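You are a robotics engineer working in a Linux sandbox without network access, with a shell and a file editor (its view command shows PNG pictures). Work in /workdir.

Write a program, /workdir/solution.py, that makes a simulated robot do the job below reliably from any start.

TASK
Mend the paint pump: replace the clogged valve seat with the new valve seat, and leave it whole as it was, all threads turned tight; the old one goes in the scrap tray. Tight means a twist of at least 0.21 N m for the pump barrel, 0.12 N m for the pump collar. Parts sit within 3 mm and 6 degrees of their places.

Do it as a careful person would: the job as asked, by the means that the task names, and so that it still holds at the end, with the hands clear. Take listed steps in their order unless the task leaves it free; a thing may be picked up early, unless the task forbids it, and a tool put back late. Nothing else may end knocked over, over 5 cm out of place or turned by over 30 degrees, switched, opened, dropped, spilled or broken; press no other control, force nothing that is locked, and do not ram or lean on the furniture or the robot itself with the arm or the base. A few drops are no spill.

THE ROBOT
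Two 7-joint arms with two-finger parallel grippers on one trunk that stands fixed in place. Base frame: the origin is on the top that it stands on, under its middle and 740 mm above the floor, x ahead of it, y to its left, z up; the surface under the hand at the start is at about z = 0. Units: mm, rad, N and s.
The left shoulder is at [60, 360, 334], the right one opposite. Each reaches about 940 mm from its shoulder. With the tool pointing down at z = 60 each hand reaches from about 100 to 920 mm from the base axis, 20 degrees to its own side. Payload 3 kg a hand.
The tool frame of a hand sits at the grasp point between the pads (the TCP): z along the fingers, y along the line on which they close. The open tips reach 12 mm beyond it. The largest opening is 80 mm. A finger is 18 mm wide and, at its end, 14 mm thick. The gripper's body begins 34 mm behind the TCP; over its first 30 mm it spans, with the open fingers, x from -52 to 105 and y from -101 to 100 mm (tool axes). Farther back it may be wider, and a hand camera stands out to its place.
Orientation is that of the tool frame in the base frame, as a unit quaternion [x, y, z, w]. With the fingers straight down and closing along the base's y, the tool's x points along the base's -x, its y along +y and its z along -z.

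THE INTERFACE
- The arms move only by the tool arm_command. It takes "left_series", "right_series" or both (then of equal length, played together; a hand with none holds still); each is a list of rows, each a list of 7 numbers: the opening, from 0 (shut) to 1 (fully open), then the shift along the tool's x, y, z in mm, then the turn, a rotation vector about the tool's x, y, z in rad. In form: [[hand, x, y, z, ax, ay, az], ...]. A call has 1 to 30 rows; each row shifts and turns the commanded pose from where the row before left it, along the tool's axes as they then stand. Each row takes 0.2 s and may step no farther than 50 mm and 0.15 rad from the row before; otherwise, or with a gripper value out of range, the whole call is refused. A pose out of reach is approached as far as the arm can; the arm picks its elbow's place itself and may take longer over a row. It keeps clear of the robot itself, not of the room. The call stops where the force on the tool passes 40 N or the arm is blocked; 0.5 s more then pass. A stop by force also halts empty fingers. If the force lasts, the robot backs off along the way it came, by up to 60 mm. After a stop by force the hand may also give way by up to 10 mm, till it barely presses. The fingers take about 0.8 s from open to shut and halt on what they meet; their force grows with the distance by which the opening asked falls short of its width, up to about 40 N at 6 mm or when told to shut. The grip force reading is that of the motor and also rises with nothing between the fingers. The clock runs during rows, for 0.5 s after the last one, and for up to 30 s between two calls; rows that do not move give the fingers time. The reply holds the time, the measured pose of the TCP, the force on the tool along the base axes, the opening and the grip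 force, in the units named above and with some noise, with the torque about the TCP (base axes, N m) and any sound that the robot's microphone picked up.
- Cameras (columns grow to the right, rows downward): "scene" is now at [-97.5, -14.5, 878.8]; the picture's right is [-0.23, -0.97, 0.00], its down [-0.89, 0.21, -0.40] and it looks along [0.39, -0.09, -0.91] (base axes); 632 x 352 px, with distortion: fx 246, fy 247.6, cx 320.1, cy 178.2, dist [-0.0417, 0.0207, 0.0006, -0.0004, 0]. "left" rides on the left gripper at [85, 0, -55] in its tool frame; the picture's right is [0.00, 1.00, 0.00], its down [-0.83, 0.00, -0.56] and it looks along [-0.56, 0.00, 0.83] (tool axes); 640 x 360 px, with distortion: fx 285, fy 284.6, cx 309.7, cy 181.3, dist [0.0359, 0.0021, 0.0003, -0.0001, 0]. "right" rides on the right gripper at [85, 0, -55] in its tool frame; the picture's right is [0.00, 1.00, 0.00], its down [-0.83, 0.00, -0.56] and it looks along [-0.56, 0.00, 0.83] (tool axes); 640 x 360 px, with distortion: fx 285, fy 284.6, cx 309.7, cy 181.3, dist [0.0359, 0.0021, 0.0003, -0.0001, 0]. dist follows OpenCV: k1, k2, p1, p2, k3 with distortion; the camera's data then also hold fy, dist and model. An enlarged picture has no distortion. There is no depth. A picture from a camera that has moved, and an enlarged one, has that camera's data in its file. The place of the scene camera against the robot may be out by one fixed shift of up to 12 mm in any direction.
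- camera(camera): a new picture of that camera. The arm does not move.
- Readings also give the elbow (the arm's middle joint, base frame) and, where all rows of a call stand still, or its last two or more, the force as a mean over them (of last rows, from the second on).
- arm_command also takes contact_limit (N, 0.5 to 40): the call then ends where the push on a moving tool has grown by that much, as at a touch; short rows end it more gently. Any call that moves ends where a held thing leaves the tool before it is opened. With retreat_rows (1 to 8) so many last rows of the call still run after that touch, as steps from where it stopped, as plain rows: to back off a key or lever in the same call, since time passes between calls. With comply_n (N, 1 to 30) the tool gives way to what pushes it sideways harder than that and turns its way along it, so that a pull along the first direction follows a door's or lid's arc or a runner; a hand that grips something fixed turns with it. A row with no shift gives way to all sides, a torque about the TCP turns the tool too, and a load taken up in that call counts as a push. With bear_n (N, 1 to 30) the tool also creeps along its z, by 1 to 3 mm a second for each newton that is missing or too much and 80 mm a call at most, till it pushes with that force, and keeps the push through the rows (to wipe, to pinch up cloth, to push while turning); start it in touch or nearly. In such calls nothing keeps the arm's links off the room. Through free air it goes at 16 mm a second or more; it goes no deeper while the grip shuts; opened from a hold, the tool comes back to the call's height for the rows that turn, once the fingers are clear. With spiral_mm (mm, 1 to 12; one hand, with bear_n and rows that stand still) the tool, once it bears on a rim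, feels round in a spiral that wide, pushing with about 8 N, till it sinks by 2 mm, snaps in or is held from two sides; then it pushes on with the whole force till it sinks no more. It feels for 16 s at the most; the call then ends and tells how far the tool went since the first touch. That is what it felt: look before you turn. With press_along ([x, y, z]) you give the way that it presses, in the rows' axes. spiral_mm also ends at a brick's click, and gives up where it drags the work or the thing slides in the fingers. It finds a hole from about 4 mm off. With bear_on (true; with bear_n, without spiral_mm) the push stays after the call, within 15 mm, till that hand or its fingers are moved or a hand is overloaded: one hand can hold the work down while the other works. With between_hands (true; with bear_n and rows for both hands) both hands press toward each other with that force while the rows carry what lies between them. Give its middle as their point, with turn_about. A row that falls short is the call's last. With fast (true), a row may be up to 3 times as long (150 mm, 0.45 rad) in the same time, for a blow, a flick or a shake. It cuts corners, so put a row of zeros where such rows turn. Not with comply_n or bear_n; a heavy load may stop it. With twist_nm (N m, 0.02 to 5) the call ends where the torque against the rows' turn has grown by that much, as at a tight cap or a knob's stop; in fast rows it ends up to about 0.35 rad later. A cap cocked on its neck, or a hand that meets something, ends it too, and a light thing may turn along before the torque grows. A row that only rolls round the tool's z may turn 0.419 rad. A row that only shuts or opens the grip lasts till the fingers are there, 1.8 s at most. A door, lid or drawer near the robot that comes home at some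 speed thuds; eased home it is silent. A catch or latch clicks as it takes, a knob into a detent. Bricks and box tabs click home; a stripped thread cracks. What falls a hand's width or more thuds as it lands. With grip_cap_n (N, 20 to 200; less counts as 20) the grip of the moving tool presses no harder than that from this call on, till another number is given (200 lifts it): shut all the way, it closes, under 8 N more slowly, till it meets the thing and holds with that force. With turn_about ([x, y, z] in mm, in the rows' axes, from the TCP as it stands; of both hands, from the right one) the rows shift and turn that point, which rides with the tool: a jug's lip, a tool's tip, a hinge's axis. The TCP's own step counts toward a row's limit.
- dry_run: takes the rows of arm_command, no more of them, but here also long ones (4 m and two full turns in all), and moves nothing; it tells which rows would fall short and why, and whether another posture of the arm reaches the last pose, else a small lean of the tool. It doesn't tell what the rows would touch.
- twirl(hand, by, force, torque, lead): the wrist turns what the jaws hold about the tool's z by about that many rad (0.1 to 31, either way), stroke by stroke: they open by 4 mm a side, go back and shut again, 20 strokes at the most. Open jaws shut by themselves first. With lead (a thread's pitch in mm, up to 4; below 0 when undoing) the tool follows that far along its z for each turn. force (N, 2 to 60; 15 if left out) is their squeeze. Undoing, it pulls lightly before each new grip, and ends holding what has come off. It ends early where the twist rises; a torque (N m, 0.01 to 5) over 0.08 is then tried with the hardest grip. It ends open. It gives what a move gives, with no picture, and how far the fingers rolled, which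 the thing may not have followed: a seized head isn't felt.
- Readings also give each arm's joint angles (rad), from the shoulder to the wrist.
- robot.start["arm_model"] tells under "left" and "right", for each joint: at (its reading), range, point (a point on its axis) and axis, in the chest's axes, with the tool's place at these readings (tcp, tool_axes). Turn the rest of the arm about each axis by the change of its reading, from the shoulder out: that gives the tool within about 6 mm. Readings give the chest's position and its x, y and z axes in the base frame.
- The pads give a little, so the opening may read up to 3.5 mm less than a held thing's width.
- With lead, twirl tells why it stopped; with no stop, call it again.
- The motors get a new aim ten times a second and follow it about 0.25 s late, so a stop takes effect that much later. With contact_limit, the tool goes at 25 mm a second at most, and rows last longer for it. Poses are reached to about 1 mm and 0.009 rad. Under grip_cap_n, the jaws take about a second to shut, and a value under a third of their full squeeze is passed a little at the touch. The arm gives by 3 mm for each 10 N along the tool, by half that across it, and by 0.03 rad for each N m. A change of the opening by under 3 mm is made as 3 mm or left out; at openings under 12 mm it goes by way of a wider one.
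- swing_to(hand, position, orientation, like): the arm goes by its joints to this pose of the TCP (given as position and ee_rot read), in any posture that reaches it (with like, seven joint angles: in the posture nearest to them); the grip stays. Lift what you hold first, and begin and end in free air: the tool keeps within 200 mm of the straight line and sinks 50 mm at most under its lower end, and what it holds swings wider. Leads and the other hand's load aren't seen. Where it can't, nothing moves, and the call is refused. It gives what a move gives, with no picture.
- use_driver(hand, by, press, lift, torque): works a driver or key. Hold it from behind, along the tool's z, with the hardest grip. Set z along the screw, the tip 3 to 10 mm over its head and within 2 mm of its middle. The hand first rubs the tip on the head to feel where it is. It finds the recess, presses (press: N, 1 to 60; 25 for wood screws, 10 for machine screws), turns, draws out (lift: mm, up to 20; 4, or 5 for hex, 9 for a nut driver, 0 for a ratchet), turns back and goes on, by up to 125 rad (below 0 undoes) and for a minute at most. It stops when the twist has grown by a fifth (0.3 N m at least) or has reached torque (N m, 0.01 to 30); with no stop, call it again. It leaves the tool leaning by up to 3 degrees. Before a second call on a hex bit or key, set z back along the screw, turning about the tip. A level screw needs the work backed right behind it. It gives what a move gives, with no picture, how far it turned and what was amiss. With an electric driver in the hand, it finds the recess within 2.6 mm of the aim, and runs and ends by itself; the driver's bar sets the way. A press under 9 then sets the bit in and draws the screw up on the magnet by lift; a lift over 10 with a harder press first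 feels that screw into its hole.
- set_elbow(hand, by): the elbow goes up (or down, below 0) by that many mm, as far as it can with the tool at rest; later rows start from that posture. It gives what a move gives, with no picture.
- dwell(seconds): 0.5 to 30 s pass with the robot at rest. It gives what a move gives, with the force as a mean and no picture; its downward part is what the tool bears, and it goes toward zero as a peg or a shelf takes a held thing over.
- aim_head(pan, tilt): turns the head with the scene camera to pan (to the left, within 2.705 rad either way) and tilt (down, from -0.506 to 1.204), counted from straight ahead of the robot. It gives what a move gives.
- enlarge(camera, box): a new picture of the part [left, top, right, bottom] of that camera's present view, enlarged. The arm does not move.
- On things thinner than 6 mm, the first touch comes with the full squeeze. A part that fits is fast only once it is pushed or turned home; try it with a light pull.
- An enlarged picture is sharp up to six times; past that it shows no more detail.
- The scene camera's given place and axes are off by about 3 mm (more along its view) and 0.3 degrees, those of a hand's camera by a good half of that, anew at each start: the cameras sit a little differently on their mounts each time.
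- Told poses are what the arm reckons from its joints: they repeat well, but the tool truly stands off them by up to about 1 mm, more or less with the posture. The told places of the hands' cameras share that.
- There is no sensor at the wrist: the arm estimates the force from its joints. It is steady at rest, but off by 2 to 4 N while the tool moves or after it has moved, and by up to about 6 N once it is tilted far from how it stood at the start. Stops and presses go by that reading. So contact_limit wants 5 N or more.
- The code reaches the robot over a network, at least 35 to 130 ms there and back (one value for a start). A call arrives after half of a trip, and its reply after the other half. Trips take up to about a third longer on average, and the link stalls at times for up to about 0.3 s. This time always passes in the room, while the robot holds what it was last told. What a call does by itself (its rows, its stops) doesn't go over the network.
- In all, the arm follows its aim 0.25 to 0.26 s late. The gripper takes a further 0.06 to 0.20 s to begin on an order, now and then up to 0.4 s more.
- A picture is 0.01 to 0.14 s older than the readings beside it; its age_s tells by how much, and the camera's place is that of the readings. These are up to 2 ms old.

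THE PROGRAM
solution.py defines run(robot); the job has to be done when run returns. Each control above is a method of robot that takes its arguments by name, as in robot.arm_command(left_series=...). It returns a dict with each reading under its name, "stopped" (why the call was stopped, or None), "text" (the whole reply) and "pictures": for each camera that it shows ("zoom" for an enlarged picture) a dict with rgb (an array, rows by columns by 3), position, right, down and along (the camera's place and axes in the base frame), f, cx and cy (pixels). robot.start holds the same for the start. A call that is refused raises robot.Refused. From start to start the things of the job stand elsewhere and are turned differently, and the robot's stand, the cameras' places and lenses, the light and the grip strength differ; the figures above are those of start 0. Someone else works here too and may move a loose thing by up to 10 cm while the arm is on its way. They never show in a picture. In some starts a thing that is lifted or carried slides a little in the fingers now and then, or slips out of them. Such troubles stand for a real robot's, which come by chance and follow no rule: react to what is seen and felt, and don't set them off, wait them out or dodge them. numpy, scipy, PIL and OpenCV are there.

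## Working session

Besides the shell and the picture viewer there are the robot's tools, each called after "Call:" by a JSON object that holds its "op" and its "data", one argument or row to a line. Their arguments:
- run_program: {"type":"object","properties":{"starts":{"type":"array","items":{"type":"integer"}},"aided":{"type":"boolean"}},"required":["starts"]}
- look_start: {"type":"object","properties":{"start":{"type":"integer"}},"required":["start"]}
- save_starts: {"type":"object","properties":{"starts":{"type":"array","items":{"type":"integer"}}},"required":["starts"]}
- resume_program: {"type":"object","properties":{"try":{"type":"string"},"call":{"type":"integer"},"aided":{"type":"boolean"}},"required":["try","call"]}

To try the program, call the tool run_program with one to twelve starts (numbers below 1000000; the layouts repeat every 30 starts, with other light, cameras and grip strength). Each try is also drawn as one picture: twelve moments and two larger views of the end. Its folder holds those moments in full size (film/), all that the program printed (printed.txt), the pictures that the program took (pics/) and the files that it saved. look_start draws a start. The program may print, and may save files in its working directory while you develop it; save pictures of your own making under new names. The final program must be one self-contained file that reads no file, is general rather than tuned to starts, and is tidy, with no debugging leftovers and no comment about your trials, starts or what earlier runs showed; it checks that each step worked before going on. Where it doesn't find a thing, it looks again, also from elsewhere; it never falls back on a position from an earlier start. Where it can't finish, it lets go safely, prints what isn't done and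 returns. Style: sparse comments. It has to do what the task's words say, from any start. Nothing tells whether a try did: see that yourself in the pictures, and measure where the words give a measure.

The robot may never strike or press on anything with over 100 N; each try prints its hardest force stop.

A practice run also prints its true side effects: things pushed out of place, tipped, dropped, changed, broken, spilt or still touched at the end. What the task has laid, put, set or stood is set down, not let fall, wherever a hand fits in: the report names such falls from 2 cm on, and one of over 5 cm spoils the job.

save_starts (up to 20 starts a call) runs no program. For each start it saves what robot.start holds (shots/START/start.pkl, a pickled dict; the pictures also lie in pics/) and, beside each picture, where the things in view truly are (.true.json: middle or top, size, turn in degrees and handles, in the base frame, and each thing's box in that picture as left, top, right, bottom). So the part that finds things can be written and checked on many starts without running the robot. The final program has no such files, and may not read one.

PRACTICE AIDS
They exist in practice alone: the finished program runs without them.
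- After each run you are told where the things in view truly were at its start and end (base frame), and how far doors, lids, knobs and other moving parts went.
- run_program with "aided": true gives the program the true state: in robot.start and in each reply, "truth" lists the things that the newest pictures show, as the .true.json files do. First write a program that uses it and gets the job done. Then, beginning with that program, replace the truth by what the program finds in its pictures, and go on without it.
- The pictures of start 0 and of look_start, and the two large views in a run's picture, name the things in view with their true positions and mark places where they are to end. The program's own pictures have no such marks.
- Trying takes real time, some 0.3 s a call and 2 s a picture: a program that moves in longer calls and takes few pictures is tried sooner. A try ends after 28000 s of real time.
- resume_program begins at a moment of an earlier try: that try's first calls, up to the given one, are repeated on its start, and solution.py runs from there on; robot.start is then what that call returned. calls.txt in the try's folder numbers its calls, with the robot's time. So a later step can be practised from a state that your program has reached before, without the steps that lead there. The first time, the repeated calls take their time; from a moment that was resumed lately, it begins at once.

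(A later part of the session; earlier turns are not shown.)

```bash
cd /workdir && cat dev/p5_find.py dev/p6_job.py
```

```text
def climb(score, x, steps, rounds=4):
    """Coordinate search with halving steps."""
    x, best = np.array(x, float), score(x)
    for k in range(rounds):
        for move in np.tile(np.kron(np.diag(steps), [[1], [-1]]), (2, 1)) / 2 ** k:
            while (value := score(x + move)) > best:
                x, best = x + move, value
    return x, best


def grid(*ranges):
    return np.stack(np.meshgrid(*(np.arange(*r) for r in ranges)), -1).reshape(-1, len(ranges))


def find_tub(view):
    """A dark lid with something lighter in its middle, on a light table."""
    light = cv2.GaussianBlur(view.rgb.mean(2), (0, 0), 1.0)
    spots = np.c_[grid((100, 680, 5), (-480, 480, 5)), np.zeros(116 * 192)]
    dark = (light < 0.58 * np.median(view.sample(light, spots))) * (1 - view.mask(RED))
    rim = np.array([toward(a) for a in np.arange(20) * TAU / 20])
    inside, outside = (view.sample(dark, spots[:, None] + rim * r + UP * LID).mean(1) for r in (66, 92))
    paint = cv2.dilate(view.mask(TEAL), np.ones((5, 5)))
    paint = view.sample(paint, spots[:, None] + np.vstack([rim * 30, rim * 45, rim * 60]) + UP * LID).max(1)
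    score = inside - outside + 0.3 * paint
    return spots[score.argmax()] if score.max() > 0.7 else None


def leaflet_slabs(origin, heading):
    axes = turn(UP * heading)
    return [Slab([(-4, 8), (-212, 212), (0, 308)], origin, axes @ turn([0, 0.53, 0])),
            Slab([(0, 200), (-212, 212), (0, 12)], origin, axes),
            Slab([(100, 200), (-212, 212), (0, 190)], origin, axes)]


def find_leaflet(view):
    """The middle of the leaning sheet's lower edge and the way it faces away from the robot."""
    corners = np.array([(0, -210, 0), (0, 210, 0), (155, 210, 264), (155, -210, 264)], float)
    ways = np.roll(corners, -1, 0) - corners
    along = np.repeat(ways, 16, 0)
    edge = np.repeat(corners, 16, 0) + along * np.tile(np.linspace(0.04, 0.96, 16), 4)[:, None]
    inside = corners[0] + grid((0.06, 1, 0.11), (0.06, 1, 0.147)) @ ways[:2]
    blue = view.rgb[..., 2] / (view.rgb.sum(2) + 10)
    white = cv2.GaussianBlur(blue * (view.rgb.mean(2) > 0.6 * np.median(view.rgb)), (0, 0), 2)
    table = np.median(view.sample(white, disc(200, 20) + [300, 0, 0]))
    white = np.clip((white - table) / 0.02, 0, 1) * np.clip(view.rgb.mean(2) / np.percentile(view.rgb, 75), 0, 1) ** 2

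    def scores(origins, heading, blur):
        axes, origins = turn(UP * heading), origins[:, None]
        pixels = view.project(edge @ axes.T + origins)
        d = view.project((edge + 0.01 * along) @ axes.T + origins) - pixels
        normals = d[..., ::-1] * [1, -1] / np.linalg.norm(d, axis=-1, keepdims=True)
        return view.agreement(pixels, normals, blur).mean(1) + view.sample(white, inside @ axes.T + origins).mean(1)

    spots = grid((200, 680, 8), (-450, 450, 8), (0, 1))
    tries = [(s.max(), [*spots[s.argmax(), :2], heading])
             for heading in np.arange(-0.6, 0.61, 0.05) for s in [scores(spots, heading, 3)]]
    x, score = max((climb(lambda x: scores(at_height(x, 0)[None], x[2], 1.4)[0], x, [4, 4, 0.02])
                    for _, x in sorted(tries)[-4:]), key=lambda t: t[1])
    return (at_height(x, 0), x[2]) if score > 0.7 else None


def tray_slab(origin, heading, extents=((-65, 65), (-50, 50), (0, 28))):
    return Slab(extents, at_height(origin, 0), turn(UP * heading))


def find_tray(view):
    red = view.mask(RED)
    spots = grid((40, 700, 4), (-520, 520, 4), (0, 1))
    near = view.sample(cv2.blur(red, (15, 15)), spots + UP * 20)
    if near.max() < 0.8:
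        return None
    spots = spots[near > 0.5]
    middle = np.median(spots, 0)
    spots = disc(140, 2.5) + middle
    spots = spots[view.sees(spots + UP * 14)]
    vote = view.sample(red, spots) - 0.5

    def score(x):
        return vote @ tray_slab(x, x[2]).hides(spots, view.eye)

    first = max(([*middle[:2], heading] for heading in np.arange(0, np.pi, 0.15)), key=score)
    x, best = climb(score, first, [6, 6, 0.1])
    return (at_height(x, 0), x[2]) if best > 350 else None


def nozzle_heading(view, head):
    headings = np.arange(0, TAU, 0.01)
    rays = np.array([toward(a) for a in headings])[:, None] * np.arange(28, 47, 2.0)[:, None]
    teal = view.sample(view.mask(TEAL), head.at(19) + rays)
    teal *= ~head.hides((head.at(19) + rays).reshape(-1, 3), view.eye).reshape(teal.shape)
    found = teal.mean(1) > max(0.8 * teal.mean(1).max(), 0.4)
    return float(np.angle(np.exp(1j * headings[found]).sum())) if found.any() else None


SIDEWAYS = np.radians(65)
UNDER_COLLAR = 65.5
SIDES = np.arange(24) * TAU / 24


class Part:
    """A part of the pump. Heights are from its foot; `level` is where that foot is in the pump."""

    def __init__(self, name, solid, level, waist, tips, width, tilts, colour=None):
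        self.name, self.solid, self.level, self.waist, self.tips = name, solid, level, waist, tips
        self.width, self.tilts, self.colour = width, np.radians(tilts), colour
        self.body, self.fitted = None, True


def side_grip(foot, side, back=0.0):
    """The pose that takes the barrel just under its collar, or stands `back` from there."""
    p = foot + UP * UNDER_COLLAR - 3 * tool_down(side, SIDEWAYS)[:, 2] + back * toward(side)
    return pose_at(p, side, SIDEWAYS)


def top_grip(body, part, side, tilt, tips):
    """The pose that has the part's waist between the pads and the finger tips at height `tips`."""
    waist = body.at(part.waist)
    sine, height = abs(np.sin(tilt)), waist[2] - tips
    across = np.clip(11.5 * abs(tilt) - height * sine, 0, 5)
    depth = np.clip(12 - (height - (9 - across) * sine) / np.cos(tilt), 0, 10)
    return pose_at(waist - tool_down(side, tilt) @ [-np.sign(tilt) * across, 0, depth], side, tilt)


def in_hand(body, p, axes):
    return Body(body.solid, (body.foot - p) @ axes, axes.T @ body.axes)


def in_room(held, p, axes):
    return Body(held.solid, p + axes @ held.foot, axes @ held.axes)


def upright_tilt(held):
    """The tool's tilt at which a held body stands upright."""
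    return float(np.arctan2(held.axes[0, 2], -held.axes[2, 2]))


def carry_pose(held, foot, side, lean_by=0.0):
    tilt = upright_tilt(held) + lean_by
    return pose_at(foot - tool_down(side, tilt) @ held.foot, side, tilt)


class Job:
    def __init__(self, robot):
        self.robot = robot
        self.arms = [Arm(robot, name) for name in ('left', 'right')]
        self.scene, self.scene_mount = None, np.zeros(6)
        self.tub, self.tray, self.leaflet, self.nozzle = None, None, [], None
        self.old = Part('old seat', SEAT, 136, 15.5, 12.5, 18, (0, 58, 90, 112, 180), BROWN)
        self.new = Part('new seat', SEAT, 136, 15.5, 12.5, 18, (0, 58, 90, 112, 180), YELLOW)
        self.poppet = Part('poppet', POPPET, 150, 12, 7.5, 15, (0, 90, 180))
        self.cage = Part('cage', CAGE, 147, 17, 13.5, 25, (0, 90, 180), BLUE)
        self.spring = Part('spring', SPRING, 174, 18, 12, 20, (0, 90))
        self.barrel = Part('barrel', BARREL, BOSS, UNDER_COLLAR, 0, 38, (0, 90))
        self.head = Part('head', HEAD, 256, 14, 5, 30, (0,), TEAL)
        self.parts = [self.old, self.new, self.poppet, self.cage, self.spring, self.barrel, self.head]
        self.new.fitted = False
        self.held = None

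    # ---- the workplace

    def set_tub(self, foot):
        shift = foot - self.tub.foot if self.tub else None
        self.tub = Body(TUB, foot)
        for part in self.parts:
            if part.fitted and part.body is None:
                part.body = Body(part.solid, foot + UP * part.level)
            elif part.body and part.body.foot[2] > LID - 5 and norm((part.body.foot - foot + shift)[:2]) < 80:
                part.body = part.body.moved(shift)

    def things(self, *but):
        things = [Body(POST, [0, 0, 0]), *(Body(BASE, arm.base) for arm in self.arms), *self.leaflet]
        things += [part.body for part in self.parts if part.body and part not in but]
        if self.tub:
            things += [self.tub, Body(POT, self.tub.foot)]
        if self.tray:
            things += [tray_slab(*self.tray, (x, y, (0, 28))) for x, y in (
                ((-65, 65), (47, 50)), ((-65, 65), (-50, -47)), ((62, 65), (-50, 50)), ((-65, -62), (-50, 50)))]
        if self.head.body and self.head not in but and self.nozzle is not None:
            things.append(Slab([(0, 60), (-5, 5), (6, 24)], self.head.body.foot, turn(UP * self.nozzle)))
        return things

    def obstacles(self, arm, *but):
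        bounds = [Slab([(-900, 2000), (-2000, 2000), (-100, 0)]), Slab([(790, 2000), (-2000, 2000), (0, 2000)])]
        return self.things(*but) + bounds + [a.links(a.joints, True) for a in self.arms if a is not arm]

    def withdraw(self, *arms):
        for arm in arms:
            if norm(arm.p - arm.rest[:3]) > 20:
                arm.travel(arm.rest, self.obstacles(arm))

    def travel(self, arm, pose):
        self.withdraw(*(a for a in self.arms if a is not arm))
        arm.travel(pose, self.obstacles(arm))

    def look(self, arm, point, radius):
        """A picture by an arm's camera, or by the scene camera if there is no arm."""
        if arm:
            view = arm.look(point, radius)
        else:
            view = enlarged(self.robot, 'scene', self.scene, point, radius, self.scene_mount)
        view.blockers += self.things()
        return view

    def overview(self):
        return self.look(None, np.array([330.0, 0, 0]), 480)

    def survey(self):
        self.withdraw(*self.arms)
        for pan, tilt in ((0, 1.1), (0.5, 1.0), (-0.5, 1.0), (0, 0.8)):
            self.robot.aim_head(pan=pan, tilt=tilt)
            self.scene = View(self.robot.camera(camera='scene')['pictures']['scene'])
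            LOG.tag = 'wide'  # debug
            foot = find_tub(self.overview())
            if foot is not None:
                break
        else:
            raise Failed('the tub is not in sight')
        whole = TUB.carrying(BARREL, BOSS).carrying(HEAD, self.head.level)
        close = self.look(None, foot + UP * 150, 110)
        seen, _ = place(close, Body(whole, foot), 20)
        self.set_tub(seen.foot)
        for arm in self.arms:
            self.calibrate(arm, whole)
        self.withdraw(*self.arms)
        shift = np.r_[(self.tub.foot - seen.foot) @ close.told_axes, 0, 0, 0]
        self.scene_mount = shift + fit(lambda x: [(close.remount(shift + x), Body(whole, self.tub.foot))],
                                       [4, 4, 8, 0.003, 0.003, 0.003], (3, 2, 1.5, 1, 1))
        self.nozzle = self.first_nozzle = nozzle_heading(close.remount(self.scene_mount), self.head.body)
        LOG('scene mount', self.scene_mount, 'nozzle', self.nozzle)  # debug
        self.find_furniture()

    def calibrate(self, arm, whole):
        """Fit the camera's seat on its mount to pictures of the pump from all round."""
        middle = bearing(self.tub.foot - arm.base) - np.sign(arm.lines[0][2]) * arm.limits[6].mean()
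        views = []
        for k, turned in enumerate((-2.3, -0.8, 0.8, 2.3)):
            side = middle + turned
            back, height, tilt = ((0, 325, 0), (-40, 370, 0), (0, 325, 0.5), (0, 325, 0))[k]
            pose = pose_at(self.tub.foot + back * toward(side) + UP * height, side, tilt)
            if arm.route(pose, self.obstacles(arm)):
                self.travel(arm, pose)
                LOG.tag = 'cal'  # debug
                views.append(arm.look(self.tub.at(200), 85))
        if len(views) < 2:
            raise Failed(f'the {arm.name} hand cannot look at the pump')
        pump = Body(whole, np.mean([place(view, Body(whole, self.tub.foot), 25)[0].foot for view in views], 0))
        x = fit(lambda x: [(view.remount(x[:6]), pump.moved([*x[6:], 0])) for view in views],
                [2, 2, 3, 0.004, 0.004, 0.004, 3, 3], (4, 3, 2, 1.2, 0.8, 0.5, 0.5))
        arm.mount, pump = x[:6], pump.moved([*x[6:], 0])
        LOG('cal', arm.name, x[:3], 1000 * x[3:6], pump.foot, [round(v.remount(arm.mount).match(pump)[0], 2) for v in views])  # debug
        if np.median([view.remount(arm.mount).match(pump) for view in views]) < 0.45:
            raise Failed('the pump does not look as it should')
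        self.set_tub(pump.foot)

    def find_furniture(self):
        LOG.tag = 'wide'  # debug
        view = self.overview()
        leaflet = find_leaflet(view)
        self.leaflet = leaflet_slabs(*leaflet) if leaflet else []
        self.tray = None
        self.tray = find_tray(self.overview())
        LOG('leaflet', leaflet, 'tray', self.tray)  # debug
        if self.tray is None:
            raise Failed('the scrap tray is not in sight')

    def sight_tub(self, view, radius=5):
        tub, score = place(view, self.tub, radius)
        LOG('   tub', tub.foot[:2], round(score, 2), LOG.truth('paint tub'))  # debug
        if score < 0.4:
            raise Failed('the tub is not where it was')
        self.set_tub(tub.foot)

    # ---- finding parts

    def ground(self, point):
        if norm((point - self.tub.foot)[:2]) < 79 and point[2] > 60:
            return LID
        return 4.0 if tray_slab(*self.tray).gap(at_height(point, 10)[None])[0] < 0 else 0.0

    def likeness(self, view, part, body):
        score = view.match(body)[0]
        if part.colour:
            inner = body.moved([0, 0, 0]).skin()
            inner = inner + 0.25 * (body.at(part.solid.height / 2) - inner)
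            score *= np.clip(view.sample(view.mask(part.colour), inner).mean() / 0.6, 0, 1)
        return score

    def identify(self, view, part, point, radius):
        """The part's best resting pose near a point, and its score."""
        ground, tries = self.ground(point), []
        shifts = disc(radius, max(1.0, radius / 10))
        for tilt in part.tilts:
            for heading in SIDES if np.sin(tilt) > 0.1 else [0.0]:
                scores = view.match(resting(part.solid, point, ground, tilt, heading), shifts, 1.0)
                tries.append((scores.max(), tilt, heading, point + shifts[scores.argmax()]))
        tries.sort(key=lambda t: -t[0])
        found = []
        for k, (_, tilt, heading, middle) in enumerate(tries):
            if k < 4 or np.sin(tilt) < 0.1:
                def body(x):
                    return resting(part.solid, middle + [*x[:2], 0], ground, tilt, heading + x[2])
                best = body(fit(lambda x: [(view, body(x))], [1.5, 1.5, 0.15], (1.5, 1.0, 0.7, 0.45, 0.35)))
                found.append((best, self.likeness(view, part, best)))
        LOG('   identify', part.name, [(round(np.degrees(lean(b.axes))), round(s, 2)) for b, s in found])  # debug
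        return max(found, key=lambda t: t[1])

    def lookouts(self, near):
        self.withdraw(*self.arms)
        yield None, self.overview()
        for angle in np.arange(6) * TAU / 6:
            point = at_height(near + 130 * toward(angle), 0)
            poses = [(arm, pose_at(point + UP * 330, side, 0.45)) for arm in self.arms for side in SIDES[::3]]
            poses.sort(key=lambda t: norm(point - t[0].base) + 100 * abs(wrap(t[1][3] - angle)))
< truncated lines 314-448 >
...(rider.level - part.level))
        self.held = None
        arm.open(part.width + spare)

    def put_poses(self, arm, part, spots):
        options, held = [], self.held
        hull, obstacles = arm.hull(part.width + 14), self.obstacles(arm)
        low = hull[:, 2] > -14
        for bonus, foot in spots:
            for side in SIDES:
                pose = carry_pose(held, foot, side)
                room = arm.room([shifted(pose, UP * 40), pose], hull[~low], obstacles) - 3
                if room > 1:
                    fingertips = hull[low] @ tool_down(*pose[3:]).T + pose[:3]
                    if min(o.gap(fingertips).min() for o in obstacles) > -0.5:
                        camera = pose[:3] + UP * 30 + tool_down(*pose[3:]) @ arm.lens.eye
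                        ring = Body(SPRING, at_height(foot, self.ground(foot) + 1)).skin() + 15 * unit(at_height(camera - foot, 0))
                        hidden = any(p.body.hides(ring, camera).any() for p in self.parts if p.body and not p.fitted)
                        options.append((min(room, 12) + bonus - abs(wrap(side - arm.pose[3])) - 4 * hidden, foot, side))
        if not options:
            raise Failed(f'there is no room to set the {part.name} down')
        return max(options, key=lambda o: o[0])[1:]

    def set_down(self, arm, part, spots):
        foot, side = self.put_poses(arm, part, spots)
        self.travel(arm, carry_pose(self.held, foot + UP * 35, side))
        LOG.tag = 'carried ' + part.name  # debug
        self.sight_held(arm, part, self.look(arm, in_room(self.held, arm.p, arm.axes).at(5), 38))
        pose = carry_pose(self.held, foot, side)
        arm.go(shifted(pose, UP * 5), step=8)
        short = self.lower(arm, pose)
        LOG('set down', part.name, round(short, 1))  # debug
        self.held = in_hand(in_room(self.held, arm.p, arm.axes).moved([0, 0, -short]), arm.p, arm.axes)
        self.release(arm, part)
        arm.go(shifted(arm.pose, UP * (part.solid.height + 30 * (len(self.carried) - 1) + 14)), step=15)

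    def lid_spots(self):
        others = [p.body.foot for p in self.parts if p.body and not p.fitted]
        spots = [self.tub.at(LID) + 53 * toward(angle) for angle in SIDES[::3]]
        return [(0.03 * min([100, *(norm(s - o) for o in others)]), s) for s in spots
                if all(norm(s - o) > 45 for o in others)]

    def insert(self, arm, part):
        entry = max([NECK] + [p.level + p.solid.height for p in self.parts if p.fitted])
        _, side = self.put_poses(arm, part, [(0, self.tub.at(part.level))])
        self.travel(arm, carry_pose(self.held, self.tub.at(entry + 30), side))
        for attempt in range(5):
            LOG.tag = 'over ' + part.name  # debug
            self.sight_held(arm, part, self.look(arm, in_room(self.held, arm.p, arm.axes).at(5), 38))
            pose = carry_pose(self.held, self.tub.at(entry + 5), side)
            arm.go(pose, step=8)
            arm.settle(pose, 0.6)
            view = self.look(arm, self.tub.at((entry + 150) / 2), 40)
            self.sight_held(arm, part, view)
            view.blockers.append(in_room(self.held, arm.p, arm.axes))
            self.sight_tub(view)
            arm.settle(carry_pose(self.held, self.tub.at(entry + 2), side))
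            short = self.lower(arm, carry_pose(self.held, self.tub.at(part.level), side))
            LOG('insert', part.name, round(short, 1))  # debug
            if short < 1.8:
                break
            arm.go(carry_pose(self.held, self.tub.at(entry + 20), side), step=6)
        else:
            raise Failed(f'the {part.name} does not go into its place')
        self.release(arm, part)
        for p in self.carried:
            p.body, p.fitted = Body(p.solid, self.tub.at(p.level)), True
        arm.go(shifted(arm.pose, UP * (part.solid.height + 30 * (len(self.carried) - 1) + 14)), step=10)
        LOG.tag = 'after ' + part.name; v = self.look(arm, part.body.at(5), 42); self.sight_tub(v); b, s = place(v, part.body, 3); LOG('   after', b.foot - part.body.foot, s)  # debug

    # ---- the barrel

    def plan_strokes(self):
        """The arm, and the widest arc round the pump that its hand can sweep."""
        options, foot, step = [], self.tub.at(BOSS), np.radians(10)
        for arm in self.arms:
            hull, obstacles = arm.hull(58), self.obstacles(arm, *(p for p in self.parts if p.fitted))
            for last in np.arange(36) * step:
                ways = [side_grip(foot + UP * up, last, back) for up, back in ((90, 0), (90, 75), (0, 75), (0, 0))]
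                if abs(wrap(last - self.nozzle)) < np.radians(72) or arm.room(ways, hull, obstacles, 0.2) < 14:
                    continue
                joints, count = arm.solve(ways[-1]), 0
                while count < 15:
                    pose = side_grip(foot, last - step * (count + 1))
                    joints = arm.solve(pose, joints, 0.25)
                    if joints is None or arm.gap(pose, joints, hull, obstacles) < 14:
                        break
                    count += 1
                options.append((count - 0.004 * norm(ways[-1][:3] + 200 * toward(last) - arm.base), arm, last - step * count, last))
        LOG('strokes', sorted([(round(o[0], 1), o[1].name[0], round(np.degrees(o[2])), round(np.degrees(o[3]))) for o in options])[::-1][:30:3])  # debug
        self.wrench, self.first, self.last = max(options, key=lambda o: o[0], default=[0] * 4)[1:]
        if self.last - self.first < 0.5:
            raise Failed('there is no room to turn the barrel')

    def sight_barrel(self, arm):
        """How far the barrel stands above its seat."""
        LOG.tag = 'barrel'  # debug
        view = self.look(arm, self.tub.at(185), 75)
        self.sight_tub(view, 12)
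        home = Body(BARREL, self.tub.at(BOSS))
        rises = np.arange(-1, 16, 0.5)
        home = home.moved(UP * rises[view.match(home, rises[:, None] * UP, 0.5).argmax()])

        def body(x):
            return home.moved(x[:3], [*x[3:], 0])
        self.barrel.body = body(fit(lambda x: [(view, body(x))], [0.2, 0.2, 2, 0.01, 0.01]))
        LOG('   barrel', self.barrel.body.foot - self.tub.at(BOSS), np.degrees(self.barrel.body.axes[:2, 2]), round(view.match(self.barrel.body)[0], 2), LOG.truth('pump barrel', 'pump head'))  # debug
        return self.barrel.body.foot[2] - BOSS

    def orbit(self, start, end, rise, climb_by=0.0, **options):
        steps = np.linspace(0, 1, int(np.ceil(abs(end - start) / 0.135)) + 1)[1:]
        return self.wrench.move(*(side_grip(self.tub.at(BOSS + rise + k * climb_by), start + k * (end - start))
                                  for k in steps), **options)

    def grip_barrel(self, pose):
        arm = self.wrench
        arm.settle(pose, 0.6)
        if abs(arm.shut() - self.barrel.width) > 3:
            raise Failed('the barrel is not between the fingers')

    def approach_barrel(self):
        arm = self.wrench
        self.travel(arm, side_grip(self.tub.at(BOSS), self.last, 75))
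        arm.open(58)
        return self.sight_barrel(arm)

    def unscrew(self):
        arm, span = self.wrench, self.last - self.first
        lead = PITCH * span / TAU
        rise = self.approach_barrel()
        for _ in range(6):
            rise = np.clip(rise - 0.5, 0, 10)
            arm.go(side_grip(self.tub.at(BOSS + rise), self.last), step=15)
            for stroke in range(int(np.ceil(max(9 - rise, 1) / lead))):
                if stroke:
                    arm.open(58)
                self.orbit(self.last, self.first, rise)
                self.grip_barrel(side_grip(self.tub.at(BOSS + rise), self.first))
                self.orbit(self.first, self.last, rise - 0.5, lead)
            if rise > 7 and self.comes_free(arm):
                return
            arm.open(58)
            arm.go(side_grip(self.tub.at(BOSS), self.last, 75), step=15)
            rise = self.sight_barrel(arm)
        raise Failed('the barrel does not come off')

    def comes_free(self, arm):
        pose, force = arm.pose, arm.force[2]
        arm.move(shifted(pose, UP * 3.5), step=1.2)
        free = arm.p[2] - pose[2] > 2.2 and arm.force[2] - force > -6.5
        LOG('pull', arm.p[2] - pose[2], arm.force[2] - force, free)  # debug
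        if not free:
            arm.command([np.r_[-3.5 * UP @ arm.axes, 0, 0, 0]])
        return free

    def parking(self, arm):
        """A bare patch of table where the barrel can stand, and the side to hold it from."""
        obstacles, hull = self.obstacles(arm, *(p for p in self.parts if p.fitted)), arm.hull(58)
        spots = grid((140, 640, 30), (-420, 481, 30), (0, 1)).astype(float)
        spots = spots[np.min([t.gap(spots + UP * 15) for t in self.things()], 0) > 85]
        wanted = np.array([self.new.body.foot, self.tray[0]])
        crowding = np.maximum(260 - np.linalg.norm(spots[:, None] - wanted, axis=2).min(1), 0)
        colour = np.median(self.bare.sample(self.bare.rgb, disc(200, 15) + self.tub.foot), 0)
        for foot in spots[np.argsort(np.linalg.norm(spots - self.tub.foot, axis=1) + 2 * crowding)]:
            patch = foot + disc(50, 10)
            tone = np.log((self.bare.sample(self.bare.rgb, patch) + 5) / (colour + 5))
            if np.mean((np.ptp(tone, axis=1) < 0.12) & (np.abs(tone[:, 1]) < 0.3) & self.bare.sees(patch + UP)) < 0.9:
                continue
            for side in self.last + np.radians([0, 20, -20, 40, -40, 60, -60, 90, -90]):
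                ways = [side_grip(foot + UP * up, side, back) for up, back in ((150, 0), (0, 0), (0, 75), (150, 75))]
                if arm.room(ways, hull, obstacles, 0.25) > 22:
                    return foot, side
        raise Failed('there is no room to set the barrel down')

    def sight_head(self, arm):
        """Where the head is in the hand that holds the barrel."""
        LOG.tag = 'cap'  # debug
        head = Body(HEAD, in_room(self.held, arm.p, arm.axes).at(98))
        view = arm.look(head.at(28), 40)
        shifts = grid((-12, 12.1, 0.8), (-16, 12, 0.8)) @ [toward(arm.pose[3]), UP]
        head = head.moved(shifts[view.match(head, shifts, 0.8).argmax()])
        head = head.moved(fit(lambda x: [(view, head.moved(x))], [2, 2, 2]))
        LOG('   cap', (head.foot - in_room(self.held, arm.p, arm.axes).at(98)) @ turn(UP * arm.pose[3]), round(view.match(head)[0], 2), LOG.truth('pump barrel', 'pump head'))  # debug
        return in_hand(head, arm.p, arm.axes)

    def take_off_barrel(self):
        self.plan_strokes()
        arm = self.wrench
        self.bare = self.overview()
        self.spot = foot, side = self.parking(arm)
        LOG('parking', foot, np.degrees(side))  # debug
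        self.unscrew()
        self.barrel.body = Body(BARREL, self.tub.foot + UP * (arm.p[2] - UNDER_COLLAR - 1.5))
        self.head.body = Body(HEAD, self.barrel.body.at(98))
        self.lift(arm, self.barrel, [self.head], 220 - self.barrel.body.foot[2])
        self.sight_head(arm)
        self.travel(arm, side_grip(foot + UP * 40, side))
        self.sight_head(arm)
        arm.go(side_grip(foot + UP * 16, side), step=8)
        arm.move(side_grip(foot - UP * 8, side), step=1.5, contact_limit=6)
        self.sight_head(arm)
        self.held = None
        arm.open(58)
        self.barrel.body, self.head.body = Body(BARREL, foot), Body(HEAD, foot + UP * 98)
        self.nozzle += side - self.last
        arm.go(shifted(arm.pose, 75 * toward(side)), step=15)
        self.sight_parked(arm)

    def sight_parked(self, arm):
        LOG.tag = 'parked'  # debug
        view = arm.look(self.barrel.body.at(70), 75)
        body, score = place(view, Body(BARREL.carrying(HEAD, 98), self.barrel.body.foot), 12)
        LOG('   parked', body.foot, round(score, 2), LOG.truth('pump barrel', 'pump head'))  # debug
        self.barrel.body, self.head.body = Body(BARREL, body.foot), Body(HEAD, body.at(98))
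        self.nozzle = nozzle_heading(view, self.head.body) or self.nozzle

    def put_on_barrel(self):
        arm, side = self.wrench, self.spot[1]
        self.travel(arm, side_grip(self.tub.at(BOSS), self.last, 75))
        LOG.tag = 'stack'  # debug
        self.sight_tub(self.look(arm, self.tub.at(150), 60), 12)
        arm.open(58)
        self.travel(arm, side_grip(self.barrel.body.foot, side, 75))
        self.sight_parked(arm)
        pose = side_grip(self.barrel.body.foot, side)
        arm.go(pose, step=15)
        self.grip_barrel(pose)
        self.held = in_hand(self.barrel.body, arm.p, arm.axes)
        self.sight_head(arm)
        self.lift(arm, self.barrel, [self.head], 40)
        self.travel(arm, carry_pose(self.held, self.tub.at(228), self.last))
        self.sight_head(arm)
        pose = carry_pose(self.held, self.tub.at(208), self.last)
        arm.go(pose, step=8)
        arm.settle(pose)
        for height in (177, 148):
            pose = carry_pose(self.held, self.tub.at(height), self.last)
            if arm.move(pose, step=4, contact_limit=7):
                raise Failed('the barrel caught on the parts inside')
            arm.settle(pose)
        rise = self.lower(arm, carry_pose(self.held, self.tub.at(BOSS + 8), self.last)) + 8
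        LOG('barrel set on', rise)  # debug
        self.held = None
        for p in (self.barrel, self.head):
            p.body, p.fitted = Body(p.solid, self.tub.at(p.level + (rise if p is self.barrel else 0))), True
        return rise

    def screw(self, rise):
        arm, span = self.wrench, self.last - self.first
        lead = PITCH * span / TAU
        for stroke in range(int(4.5 * TAU / span)):
            self.orbit(self.last, self.first, rise - 1.8, -lead)
            LOG.tag = 'stroke'; v = self.look(None, self.tub.at(150), 100); LOG('stroke', stroke, LOG.truth('pump barrel', 'paint tub', 'pump head'))  # debug
            arm.open(58)
            rise = max(rise - 2 * lead, 0)
            self.orbit(self.first, self.last, rise)
            if stroke % 2:
                arm.go(side_grip(self.tub.at(BOSS), self.last, 75), step=15)
                measured = self.sight_barrel(arm)
                if measured < 0.3:
                    return
                arm.go(side_grip(self.tub.at(BOSS + rise), self.last), step=15)
            self.grip_barrel(side_grip(self.tub.at(BOSS + rise), self.last))

    def run(self):
        self.survey()
        self.search(self.new, self.tub.foot)
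        self.take_off_barrel()
        for part in (self.cage, self.poppet):
            self.set_down(self.take(part), part, self.lid_spots())
        self.set_down(self.take(self.old), self.old, [(0, at_height(self.tray[0], 4))])
        for part in (self.new, self.poppet, self.cage):
            self.insert(self.take(part), part)
        self.screw(self.put_on_barrel())
        self.withdraw(*self.arms)


def run(robot):
    job = Job(robot)
    try:
        job.run()
    except (Failed, Dropped, robot.Refused) as trouble:
        print('Not done:', repr(trouble))
```

```bash
cd /workdir && sed -n 205,360p dev/p6_job.py
```

```text
            if k < 4 or np.sin(tilt) < 0.1:
                def body(x):
                    return resting(part.solid, middle + [*x[:2], 0], ground, tilt, heading + x[2])
                best = body(fit(lambda x: [(view, body(x))], [1.5, 1.5, 0.15], (1.5, 1.0, 0.7, 0.45, 0.35)))
                found.append((best, self.likeness(view, part, best)))
        LOG('   identify', part.name, [(round(np.degrees(lean(b.axes))), round(s, 2)) for b, s in found])  # debug
        return max(found, key=lambda t: t[1])

    def lookouts(self, near):
        self.withdraw(*self.arms)
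        yield None, self.overview()
        for angle in np.arange(6) * TAU / 6:
            point = at_height(near + 130 * toward(angle), 0)
            poses = [(arm, pose_at(point + UP * 330, side, 0.45)) for arm in self.arms for side in SIDES[::3]]
            poses.sort(key=lambda t: norm(point - t[0].base) + 100 * abs(wrap(t[1][3] - angle)))
            for arm, pose in poses:
                if arm.room([pose], arm.hull(80), self.obstacles(arm)) > 20:
                    self.travel(arm, pose)
                    yield arm, self.look(arm, point, 400)
                    break

    def search(self, part, near):
        part.body, part.fitted = None, False
        for arm, view in self.lookouts(near):
            _, _, stats, centres = cv2.connectedComponentsWithStats(view.mask(part.colour).astype(np.uint8))
            spots = []
            for area, pixel in zip(stats[1:, 4], centres[1:]):
                point = view.on_level(pixel, LID + 10)
                if norm((point - self.tub.foot)[:2]) > 79:
                    point = view.on_level(pixel, 10)
                if 60 < area / view.scale(point) ** 2 < 1500 and 0 < point[0] < 760 and abs(point[1]) < 600:
                    spots.append(point)
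            for point in sorted(spots, key=lambda p: norm((p - near)[:2]))[:8]:
                if view.sees(point[None] + UP * 8)[0]:
                    LOG.tag = 'search ' + part.name  # debug
                    body, score = self.identify(self.look(arm, point, 40), part, point, 10)
                    if score > 0.4:
                        part.body = body
                        LOG('found', part.name, body.foot, LOG.truth('valve seat'))  # debug
                        return
        raise Failed(f'the {part.name} is not to be found')

    # ---- small parts

    def riders(self, part):
        spring = self.spring.body
        on_cage = part is self.cage and spring and part.body and norm(spring.foot - part.body.at(27)) < 5
        return [self.spring] if on_cage else []

    def grasps(self, part):
        """Ways to take a part from above, best first."""
        body, options = part.body, []
        tips = body.foot[2] + part.tips
        for arm in self.arms:
            obstacles, hull = self.obstacles(arm, part, *self.riders(part)), arm.hull(part.width + 16)
            busy = norm(arm.p - arm.rest[:3]) > 20
            for tilt in (0,) if self.riders(part) else (0, 0.2, -0.2, 0.4, -0.4, 0.6):
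                for side in SIDES:
                    pose = top_grip(body, part, side, tilt, tips)
                    hover = shifted(pose, UP * (part.solid.height + 30 * len(self.riders(part)) + 14))
                    low = arm.hull(part.width + 16)[:, 2] < -14
                    room = min(arm.room([hover, pose], hull[low], obstacles) - 3,
                               arm.room([pose], hull[~low], obstacles) + 3 if part.fitted else 99)
                    if room > 1:
                        camera = hover[:3] + tool_down(side, tilt) @ arm.lens.eye
                        hidden = np.mean([any(t.hides(body.skin(), camera).mean() > 0.3 for t in obstacles[:-3])])
                        turning = abs(wrap(side - arm.pose[3])) if busy else 2
                        options.append((min(room, 12) - 15 * abs(tilt) - turning - 5 * hidden, arm, pose, hover))
                if options and max(o[0] for o in options) > 12 - 15 * abs(tilt) - 3:
                    break
        return [o[1:] for o in sorted(options, key=lambda o: -o[0])]

    def take(self, part):
        for attempt in range(6):
            options = self.grasps(part)
            if not options:
                raise Failed(f'the {part.name} cannot be reached')
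            arm, pose, hover = options[0]
            self.withdraw(*(a for a in self.arms if a is not arm))
            arm.open(part.width + 16)
            self.travel(arm, hover)
            expected = part.body
            LOG.tag = 'take ' + part.name  # debug
            view = self.look(arm, expected.at(8), 42)
            if part.fitted:
                self.sight_tub(view)
            body, score = place(view, part.body, 3 if part.fitted else 12)
            LOG('take', part.name, body.foot, round(score, 2), round(self.likeness(view, part, body), 2))  # debug
            if self.likeness(view, part, body) < 0.3:
                self.search(part, expected.foot)
                continue
            riders = self.riders(part)
            for p in (part, *riders):
                p.body = p.body.moved(body.foot - part.body.foot if p is part else body.foot - expected.foot)
            if norm(body.foot - expected.foot) > 4:
                continue
            pose = shifted(pose, body.foot - expected.foot)
            arm.go(shifted(pose, UP * (hover[2] - pose[2] - 2)), shifted(pose, UP * 8), step=15)
            arm.go(pose, step=4)
            arm.settle(pose)
            if abs(arm.shut() - part.width) < 4:
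                self.lift(arm, part, riders, hover[2] - pose[2])
                return arm
            arm.open(part.width + 16)
            arm.go(hover)
        raise Failed(f'the {part.name} cannot be gripped')

    def lift(self, arm, part, riders, height):
        held = in_hand(part.body, arm.p, arm.axes)
        self.held = held.moved([0, -held.at(part.waist)[1], 0])
        self.carried = [part, *riders]
        arm.load = np.vstack([in_hand(p.body, arm.p, arm.axes).skin() for p in self.carried])
        arm.held_width = arm.width
        for p in self.carried:
            p.body, p.fitted = None, False
        if part is not self.barrel: LOG.tag = 'gripped ' + part.name; self.sight_held(arm, part, self.look(arm, in_room(self.held, arm.p, arm.axes).at(10), 30))  # debug
        arm.go(shifted(arm.pose, UP * 12), step=4)
        arm.go(shifted(arm.pose, UP * (height - 12)), step=12)

    def sight_held(self, arm, part, view):
        """Find how the part sits in the fingers now."""
        known = in_room(self.held, arm.p, arm.axes)
        across, ahead = arm.axes[:, 1], np.cross(arm.axes[:, 1], UP)
        shifts = grid((-4, 4.1, 0.7), (-26, 3, 0.7)) @ [ahead, UP]
        tries = []
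        for tilt in np.arange(-0.3, 0.31, 0.1):
            body = known.moved([0, 0, 0], across * tilt, part.waist)
            scores = view.match(body, shifts, 0.6) - 0.004 * np.linalg.norm(shifts, axis=1) - 0.2 * abs(tilt)
            tries.append((scores.max(), body.moved(shifts[scores.argmax()])))
        found = []
        for first in (known, max(tries, key=lambda t: t[0])[1]):
            def body(x):
                return first.moved(x[:3] @ [ahead, UP, across], across * x[3], part.waist)
            best = body(fit(lambda x: [(view, body(x))], [1, 1, 0.2, 0.04], (1.0, 0.7, 0.5, 0.35, 0.3)))
            found.append((view.match(best)[0], best))
        score, best = found[found[1][0] > found[0][0] + 0.03]
        LOG('   held', part.name, (best.foot - known.foot) @ np.c_[ahead, across, UP], 'tilt', round(np.degrees(upright_tilt(in_hand(best, arm.p, arm.axes)) - arm.pose[4]), 1), [round(f[0], 2) for f in found])  # debug
        self.held = in_hand(best, arm.p, arm.axes)
        return score

    def lower(self, arm, pose):
        """Go down to a touch; how far above the pose that came."""
        arm.move(shifted(pose, -UP * 4), step=1.5, contact_limit=6)
        return arm.p[2] - pose[2]

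    def release(self, arm, part, spare=14):
        body = in_room(self.held, arm.p, arm.axes)
        part.body = Body(part.solid, body.foot)
        for rider in self.carried[1:]:
            rider.body = Body(rider.solid, part.body.at(rider.level - part.level))
        self.held = None
        arm.open(part.width + spare)

    def put_poses(self, arm, part, spots):
        options, held = [], self.held
        hull, obstacles = arm.hull(part.width + 14), self.obstacles(arm)
```

```bash
cd /workdir && cat dev/fake.py dev/build.py dev/last.sh dev/vt.py
```

```text
"""Kinematic stand-in to catch crashes. usage: fake.py starts..."""
import pickle,json,sys,numpy as np,time,importlib.util,os,traceback
from scipy.spatial.transform import Rotation as Rot
spec=importlib.util.spec_from_file_location('sol','/workdir/solution.py'); S=importlib.util.module_from_spec(spec); spec.loader.exec_module(S)
os.makedirs('/tmp/fake',exist_ok=True); os.chdir('/tmp/fake')
class Fake:
    class Refused(Exception): pass
    def __init__(s,n):
        s.start=pickle.load(open(f'/workdir/shots/{n}/start.pkl','rb')); s.start['truth']=json.load(open(f'/workdir/shots/{n}/pics/000_scene.true.json'))['things']
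        s.r=dict(s.start); s.r['text']=''; s.n=0; s.A={}; s.A={k:S.Arm(s,k) for k in ('left','right')}; s.gripw=25
    def arm_command(s,**kw):
        side='left' if 'left_series' in kw else 'right'; rows=kw[side+'_series']; a=s.A[side]; assert len(rows)<=30
        p,R,q=a.p,a.axes,a.joints
        for w in rows:
            assert np.linalg.norm(w[1:4])<=50 and np.linalg.norm(w[4:])<=.15,w
            p=p+R@np.array(w[1:4]); R=R@Rot.from_rotvec(w[4:]).as_matrix()
            s.r.update({side+'_position':p.tolist(),side+'_ee_rot':Rot.from_matrix(R).as_quat().tolist()}); a.read(s.r)
            q2=a.solve(a.pose,q,0)
            if q2 is None: print('no ik',side,a.pose)
            else: q=q2
        s.r.update({side+'_grip_width':rows[-1][0]*80 or s.gripw,side+'_joint angles':q.tolist(),'time_s':s.r['time_s']+.2*len(rows)+.6}); a.read(s.r); s.n+=1
        return dict(s.r)
    def pic(s,camera):
        p=dict(s.start['pictures'][camera])
        if camera in s.A:
            a=s.A[camera]; L=a.lens; p.update(position=a.p+a.axes@L.eye,right=a.axes@L.axes[:,0],down=a.axes@L.axes[:,1],along=a.axes@L.axes[:,2])
        return p
    def camera(s,camera): return dict(pictures={camera:s.pic(camera)})
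    def enlarge(s,camera,box): return dict(pictures={'zoom':s.pic(camera)})
    def aim_head(s,**kw): return dict(s.r)
    def dwell(s,**kw): return dict(s.r)
if __name__=='__main__':
  for n in map(int,sys.argv[1:]):
    for f in ('log.txt','shots.pkl'):
        if os.path.exists(f): os.remove(f)
    f=Fake(n); t=time.time()
    try: S.run(f); print(n,'ok calls',f.n,'sim',round(f.r['time_s']),'cpu',round(time.time()-t,1),[l for l in open('log.txt') if 'FAIL' in l])
    except Exception as e: print(n,'ERR',traceback.format_exc()[-700:])
# usage: build.py [final] [extra files...] -> solution.py
import sys,os,re
a=sys.argv[1:]; final=a[:1]==['final']; a=a[final:]
names=['p1_geo']+([] if final else ['p0_log'])+['p2_shape','p3_vis','p4_arm','p5_find','p6_job']
s=''.join(open(f'/workdir/dev/{n}.py').read() for n in names+a if os.path.exists(f'/workdir/dev/{n}.py'))
if final: s='\n'.join(l for l in s.split('\n') if not l.rstrip().endswith('# debug')).rstrip()+'\n'; assert 'LOG' not in s
compile(s,'s','exec'); open('/workdir/solution.py','w').write(s); print(len(s.split('\n')),'lines')
#!/bin/bash
d=$(ls -d /workdir/runs/* | tail -1); echo $d
import os,pickle,glob,json,sys,time
exec(''.join(open(f'/workdir/dev/{n}.py').read() for n in ('p1_geo','p2_shape','p3_vis','p4_arm','p5_find') if os.path.exists(f'/workdir/dev/{n}.py')))
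np.set_printoptions(precision=2,suppress=True,linewidth=200)
Z6=np.zeros(6)
def loadpic(f):
    c=json.load(open(f[:-3]+'json')); c['rgb']=cv2.imread(f)[...,::-1]; return c
def draw(view,items,gamma=.7,s=1,text=''):
    im=np.ascontiguousarray((255*(view.rgb/255)**gamma).astype('u1')[...,::-1]); im=cv2.resize(im,None,fx=s,fy=s,interpolation=cv2.INTER_CUBIC)
    for b in items:
        for u,v in (view.project(b) if isinstance(b,np.ndarray) else view.trace(b)[1]): cv2.circle(im,(int((u+.5)*s),int((v+.5)*s)),0 if s<2 else 1,(0,0,255),-1)
    cv2.putText(im,text,(5,15),0,.5,(255,0,255)); return im
def mont(ims,cols,f='/tmp/m1.png',size=None):
    size=size or ims[0].shape[1::-1]; ims=[cv2.resize(i,size,interpolation=cv2.INTER_AREA) for i in ims]
    while len(ims)%cols: ims.append(ims[0]*0)
    cv2.imwrite(f,np.vstack([np.hstack(ims[i:i+cols]) for i in range(0,len(ims),cols)]))
def shots(run):
    out=[]
    with open(f'/workdir/runs/{run}/shots.pkl','rb') as f:
        while True:
            try: d=pickle.load(f)
            except EOFError: return out
            d['pic']['rgb']=cv2.imdecode(d['pic']['png'],1); d['T']={t['name']:t for t in d['truth'] or []}; out.append(d)
def audit(pairs,reach=0.8,name=''):
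    """per rim / flank residuals (mm): dr, dz"""
    D={}
    for view,b in pairs:
        local,px,n=view.trace(b)
        if not len(local): continue
        r=np.hypot(local[:,0],local[:,1]); rims={tuple(v) for v in np.vstack(b.solid.profiles).round(3)}
        sc=np.array([view.scale(p) for p in local@b.axes.T+b.foot]); off,w=view.edges(px,n,np.clip(reach*np.median(sc),2,14))
        J=[((view.project((local+d*.01)@b.axes.T+b.foot)-px)*n).sum(1)*100 for d in (local*[1,1,0]/r[:,None],UP)]
        for i in range(len(local)):
            k=(round(r[i],3),round(local[i,2],3))
            if k not in rims: k=('flank',int(np.searchsorted(np.unique(np.vstack(b.solid.profiles)[:,1]),local[i,2])),round(r[i]))
            D.setdefault(k,[]).append((J[0][i]/sc[i],J[1][i]/sc[i],off[i]/sc[i],w[i]))
    print(name)
    for k in sorted(D,key=lambda k:(k[0]=='flank',k[1])):
        a=np.array(D[k]); x=np.zeros(2)
        if len(a)<15: continue
        for it in range(20):
            w=a[:,3]/(1+((a[:,2]-a[:,:2]@x)/(.5 if it<8 else .15))**2)**2; x=np.linalg.solve(a[:,:2].T*w@a[:,:2]+.3*np.eye(2),a[:,:2].T*w@a[:,2])
        e=a[:,2]-a[:,:2]@x; print('  ',*k,f'n={len(a)} trust={a[:,3].mean():.2f} dr={x[0]:.2f} dz={x[1]:.2f} inl={(a[:,3]*(abs(e)<.2)).sum()/a[:,3].sum():.2f}')
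```

Call:
{"op": "run_program", "data": {
  "starts": [0],
  "aided": true
}}

```text
start 0: the program ran to its end; ended at 30 s after 19 calls; force stops 0; side effects: none; picture: runs/021_start0/film.png
truly, at the start (base frame, mm): valve seat middle [371.0, -109.0, 10.0], turned 58.0 degrees; pump barrel middle [350.0, 100.0, 178.0], turned -90.0 degrees; pump collar middle [350.0, 100.0, 222.0], turned -90.0 degrees; pump head middle [350.0, 79.0, 270.0], turned -90.0 degrees; pump scrap top [188.0, -114.0, 4.0], turned -144.0 degrees; leaflet middle [615.0, 11.0, 133.0], turned -88.0 degrees; paint tub middle [350.0, 100.0, 72.0], turned -90.0 degrees
truly, at the end (base frame, mm): valve seat middle [371.0, -109.0, 10.0], turned 58.0 degrees; pump plunger middle [350.0, 100.0, 236.0], turned -90.0 degrees; pump barrel middle [350.0, 100.0, 178.0], turned -90.0 degrees; pump collar middle [350.0, 100.0, 222.0], turned -90.0 degrees; pump head middle [350.0, 79.0, 270.0], turned -90.0 degrees; pump scrap top [188.0, -114.0, 4.0], turned -144.0 degrees; paint tub middle [350.0, 100.0, 72.0], turned -90.0 degrees; leaflet middle [615.0, 11.0, 133.0], turned -88.0 degrees; scrap tray middle [188.0, -114.0, 14.0], turned -144.0 degrees
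Not done: Failed('the pump does not look as it should')
```

```bash
cd /workdir && cut -c1-220 runs/021_start0/log.txt
```

```text
   3.2     . l n=11 p=[299.7 630.2 451. ] s=[45.2  0.1] w=80.0 f=[-0.3  0.4  1.1] tz=-0.09 q3=-0.36  
   8.0     . r n=21 p=[ 300.  -630.2  449.7] s=[-44.8  -0.1] w=80.0 f=[ 0.5 -0.1  0.2] tz=-0.11 q3=-0.42  
   8.0     shot 0 scene wide
   8.0     shot 1 scene wide
  16.6     . l n=30 p=[404.4 159.2 341.1] s=[-178.3    0. ] w=80.0 f=[0.4 0.4 0.3] tz=-0.02 q3=-0.39  
  18.5     . l n=6 p=[344.4  67.2 326. ] s=[-222.7   -0.1] w=80.0 f=[ 0.1 -0.8  0.3] tz=-0.18 q3=-0.37  
  18.5     shot 2 left cal
  21.7     . l n=12 p=[374.3  95.2 370. ] s=[-136.1   -0.1] w=80.0 f=[ 0.5 -0.1  0.5] tz=-0.17 q3=-0.16  
  22.6     . l n=1 p=[373.2  95.1 369.5] s=[-136.8   -0.2] w=80.0 f=[ 0.8 -0.5  0.9] tz=-0.18 q3=-0.16  
  22.6     shot 3 left cal
  26.0     . l n=13 p=[344.4  66.3 324.9] s=[-44.6  29. ] w=80.0 f=[0.5 0.8 1.2] tz=0.13 q3=0.10  
  26.0     shot 4 left cal
  29.4     . l n=13 p=[345.3  67.9 324.9] s=[40.9  0.2] w=80.0 f=[1.4 0.6 0.6] tz=0.05 q3=0.26  
  30.2     . l n=1 p=[344.2  67.5 325. ] s=[40.7 -0.1] w=80.0 f=[1.4 0.3 1.2] tz=0.04 q3=0.27  
  30.2     shot 5 left cal
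  30.2 cal left [-0.12 -0.05  1.24] [-0.62  2.59  1.51] [344.33  91.45   0.  ] [np.float64(0.12), np.float64(0.12), np.float64(0.04), np.float64(0.15)]
```

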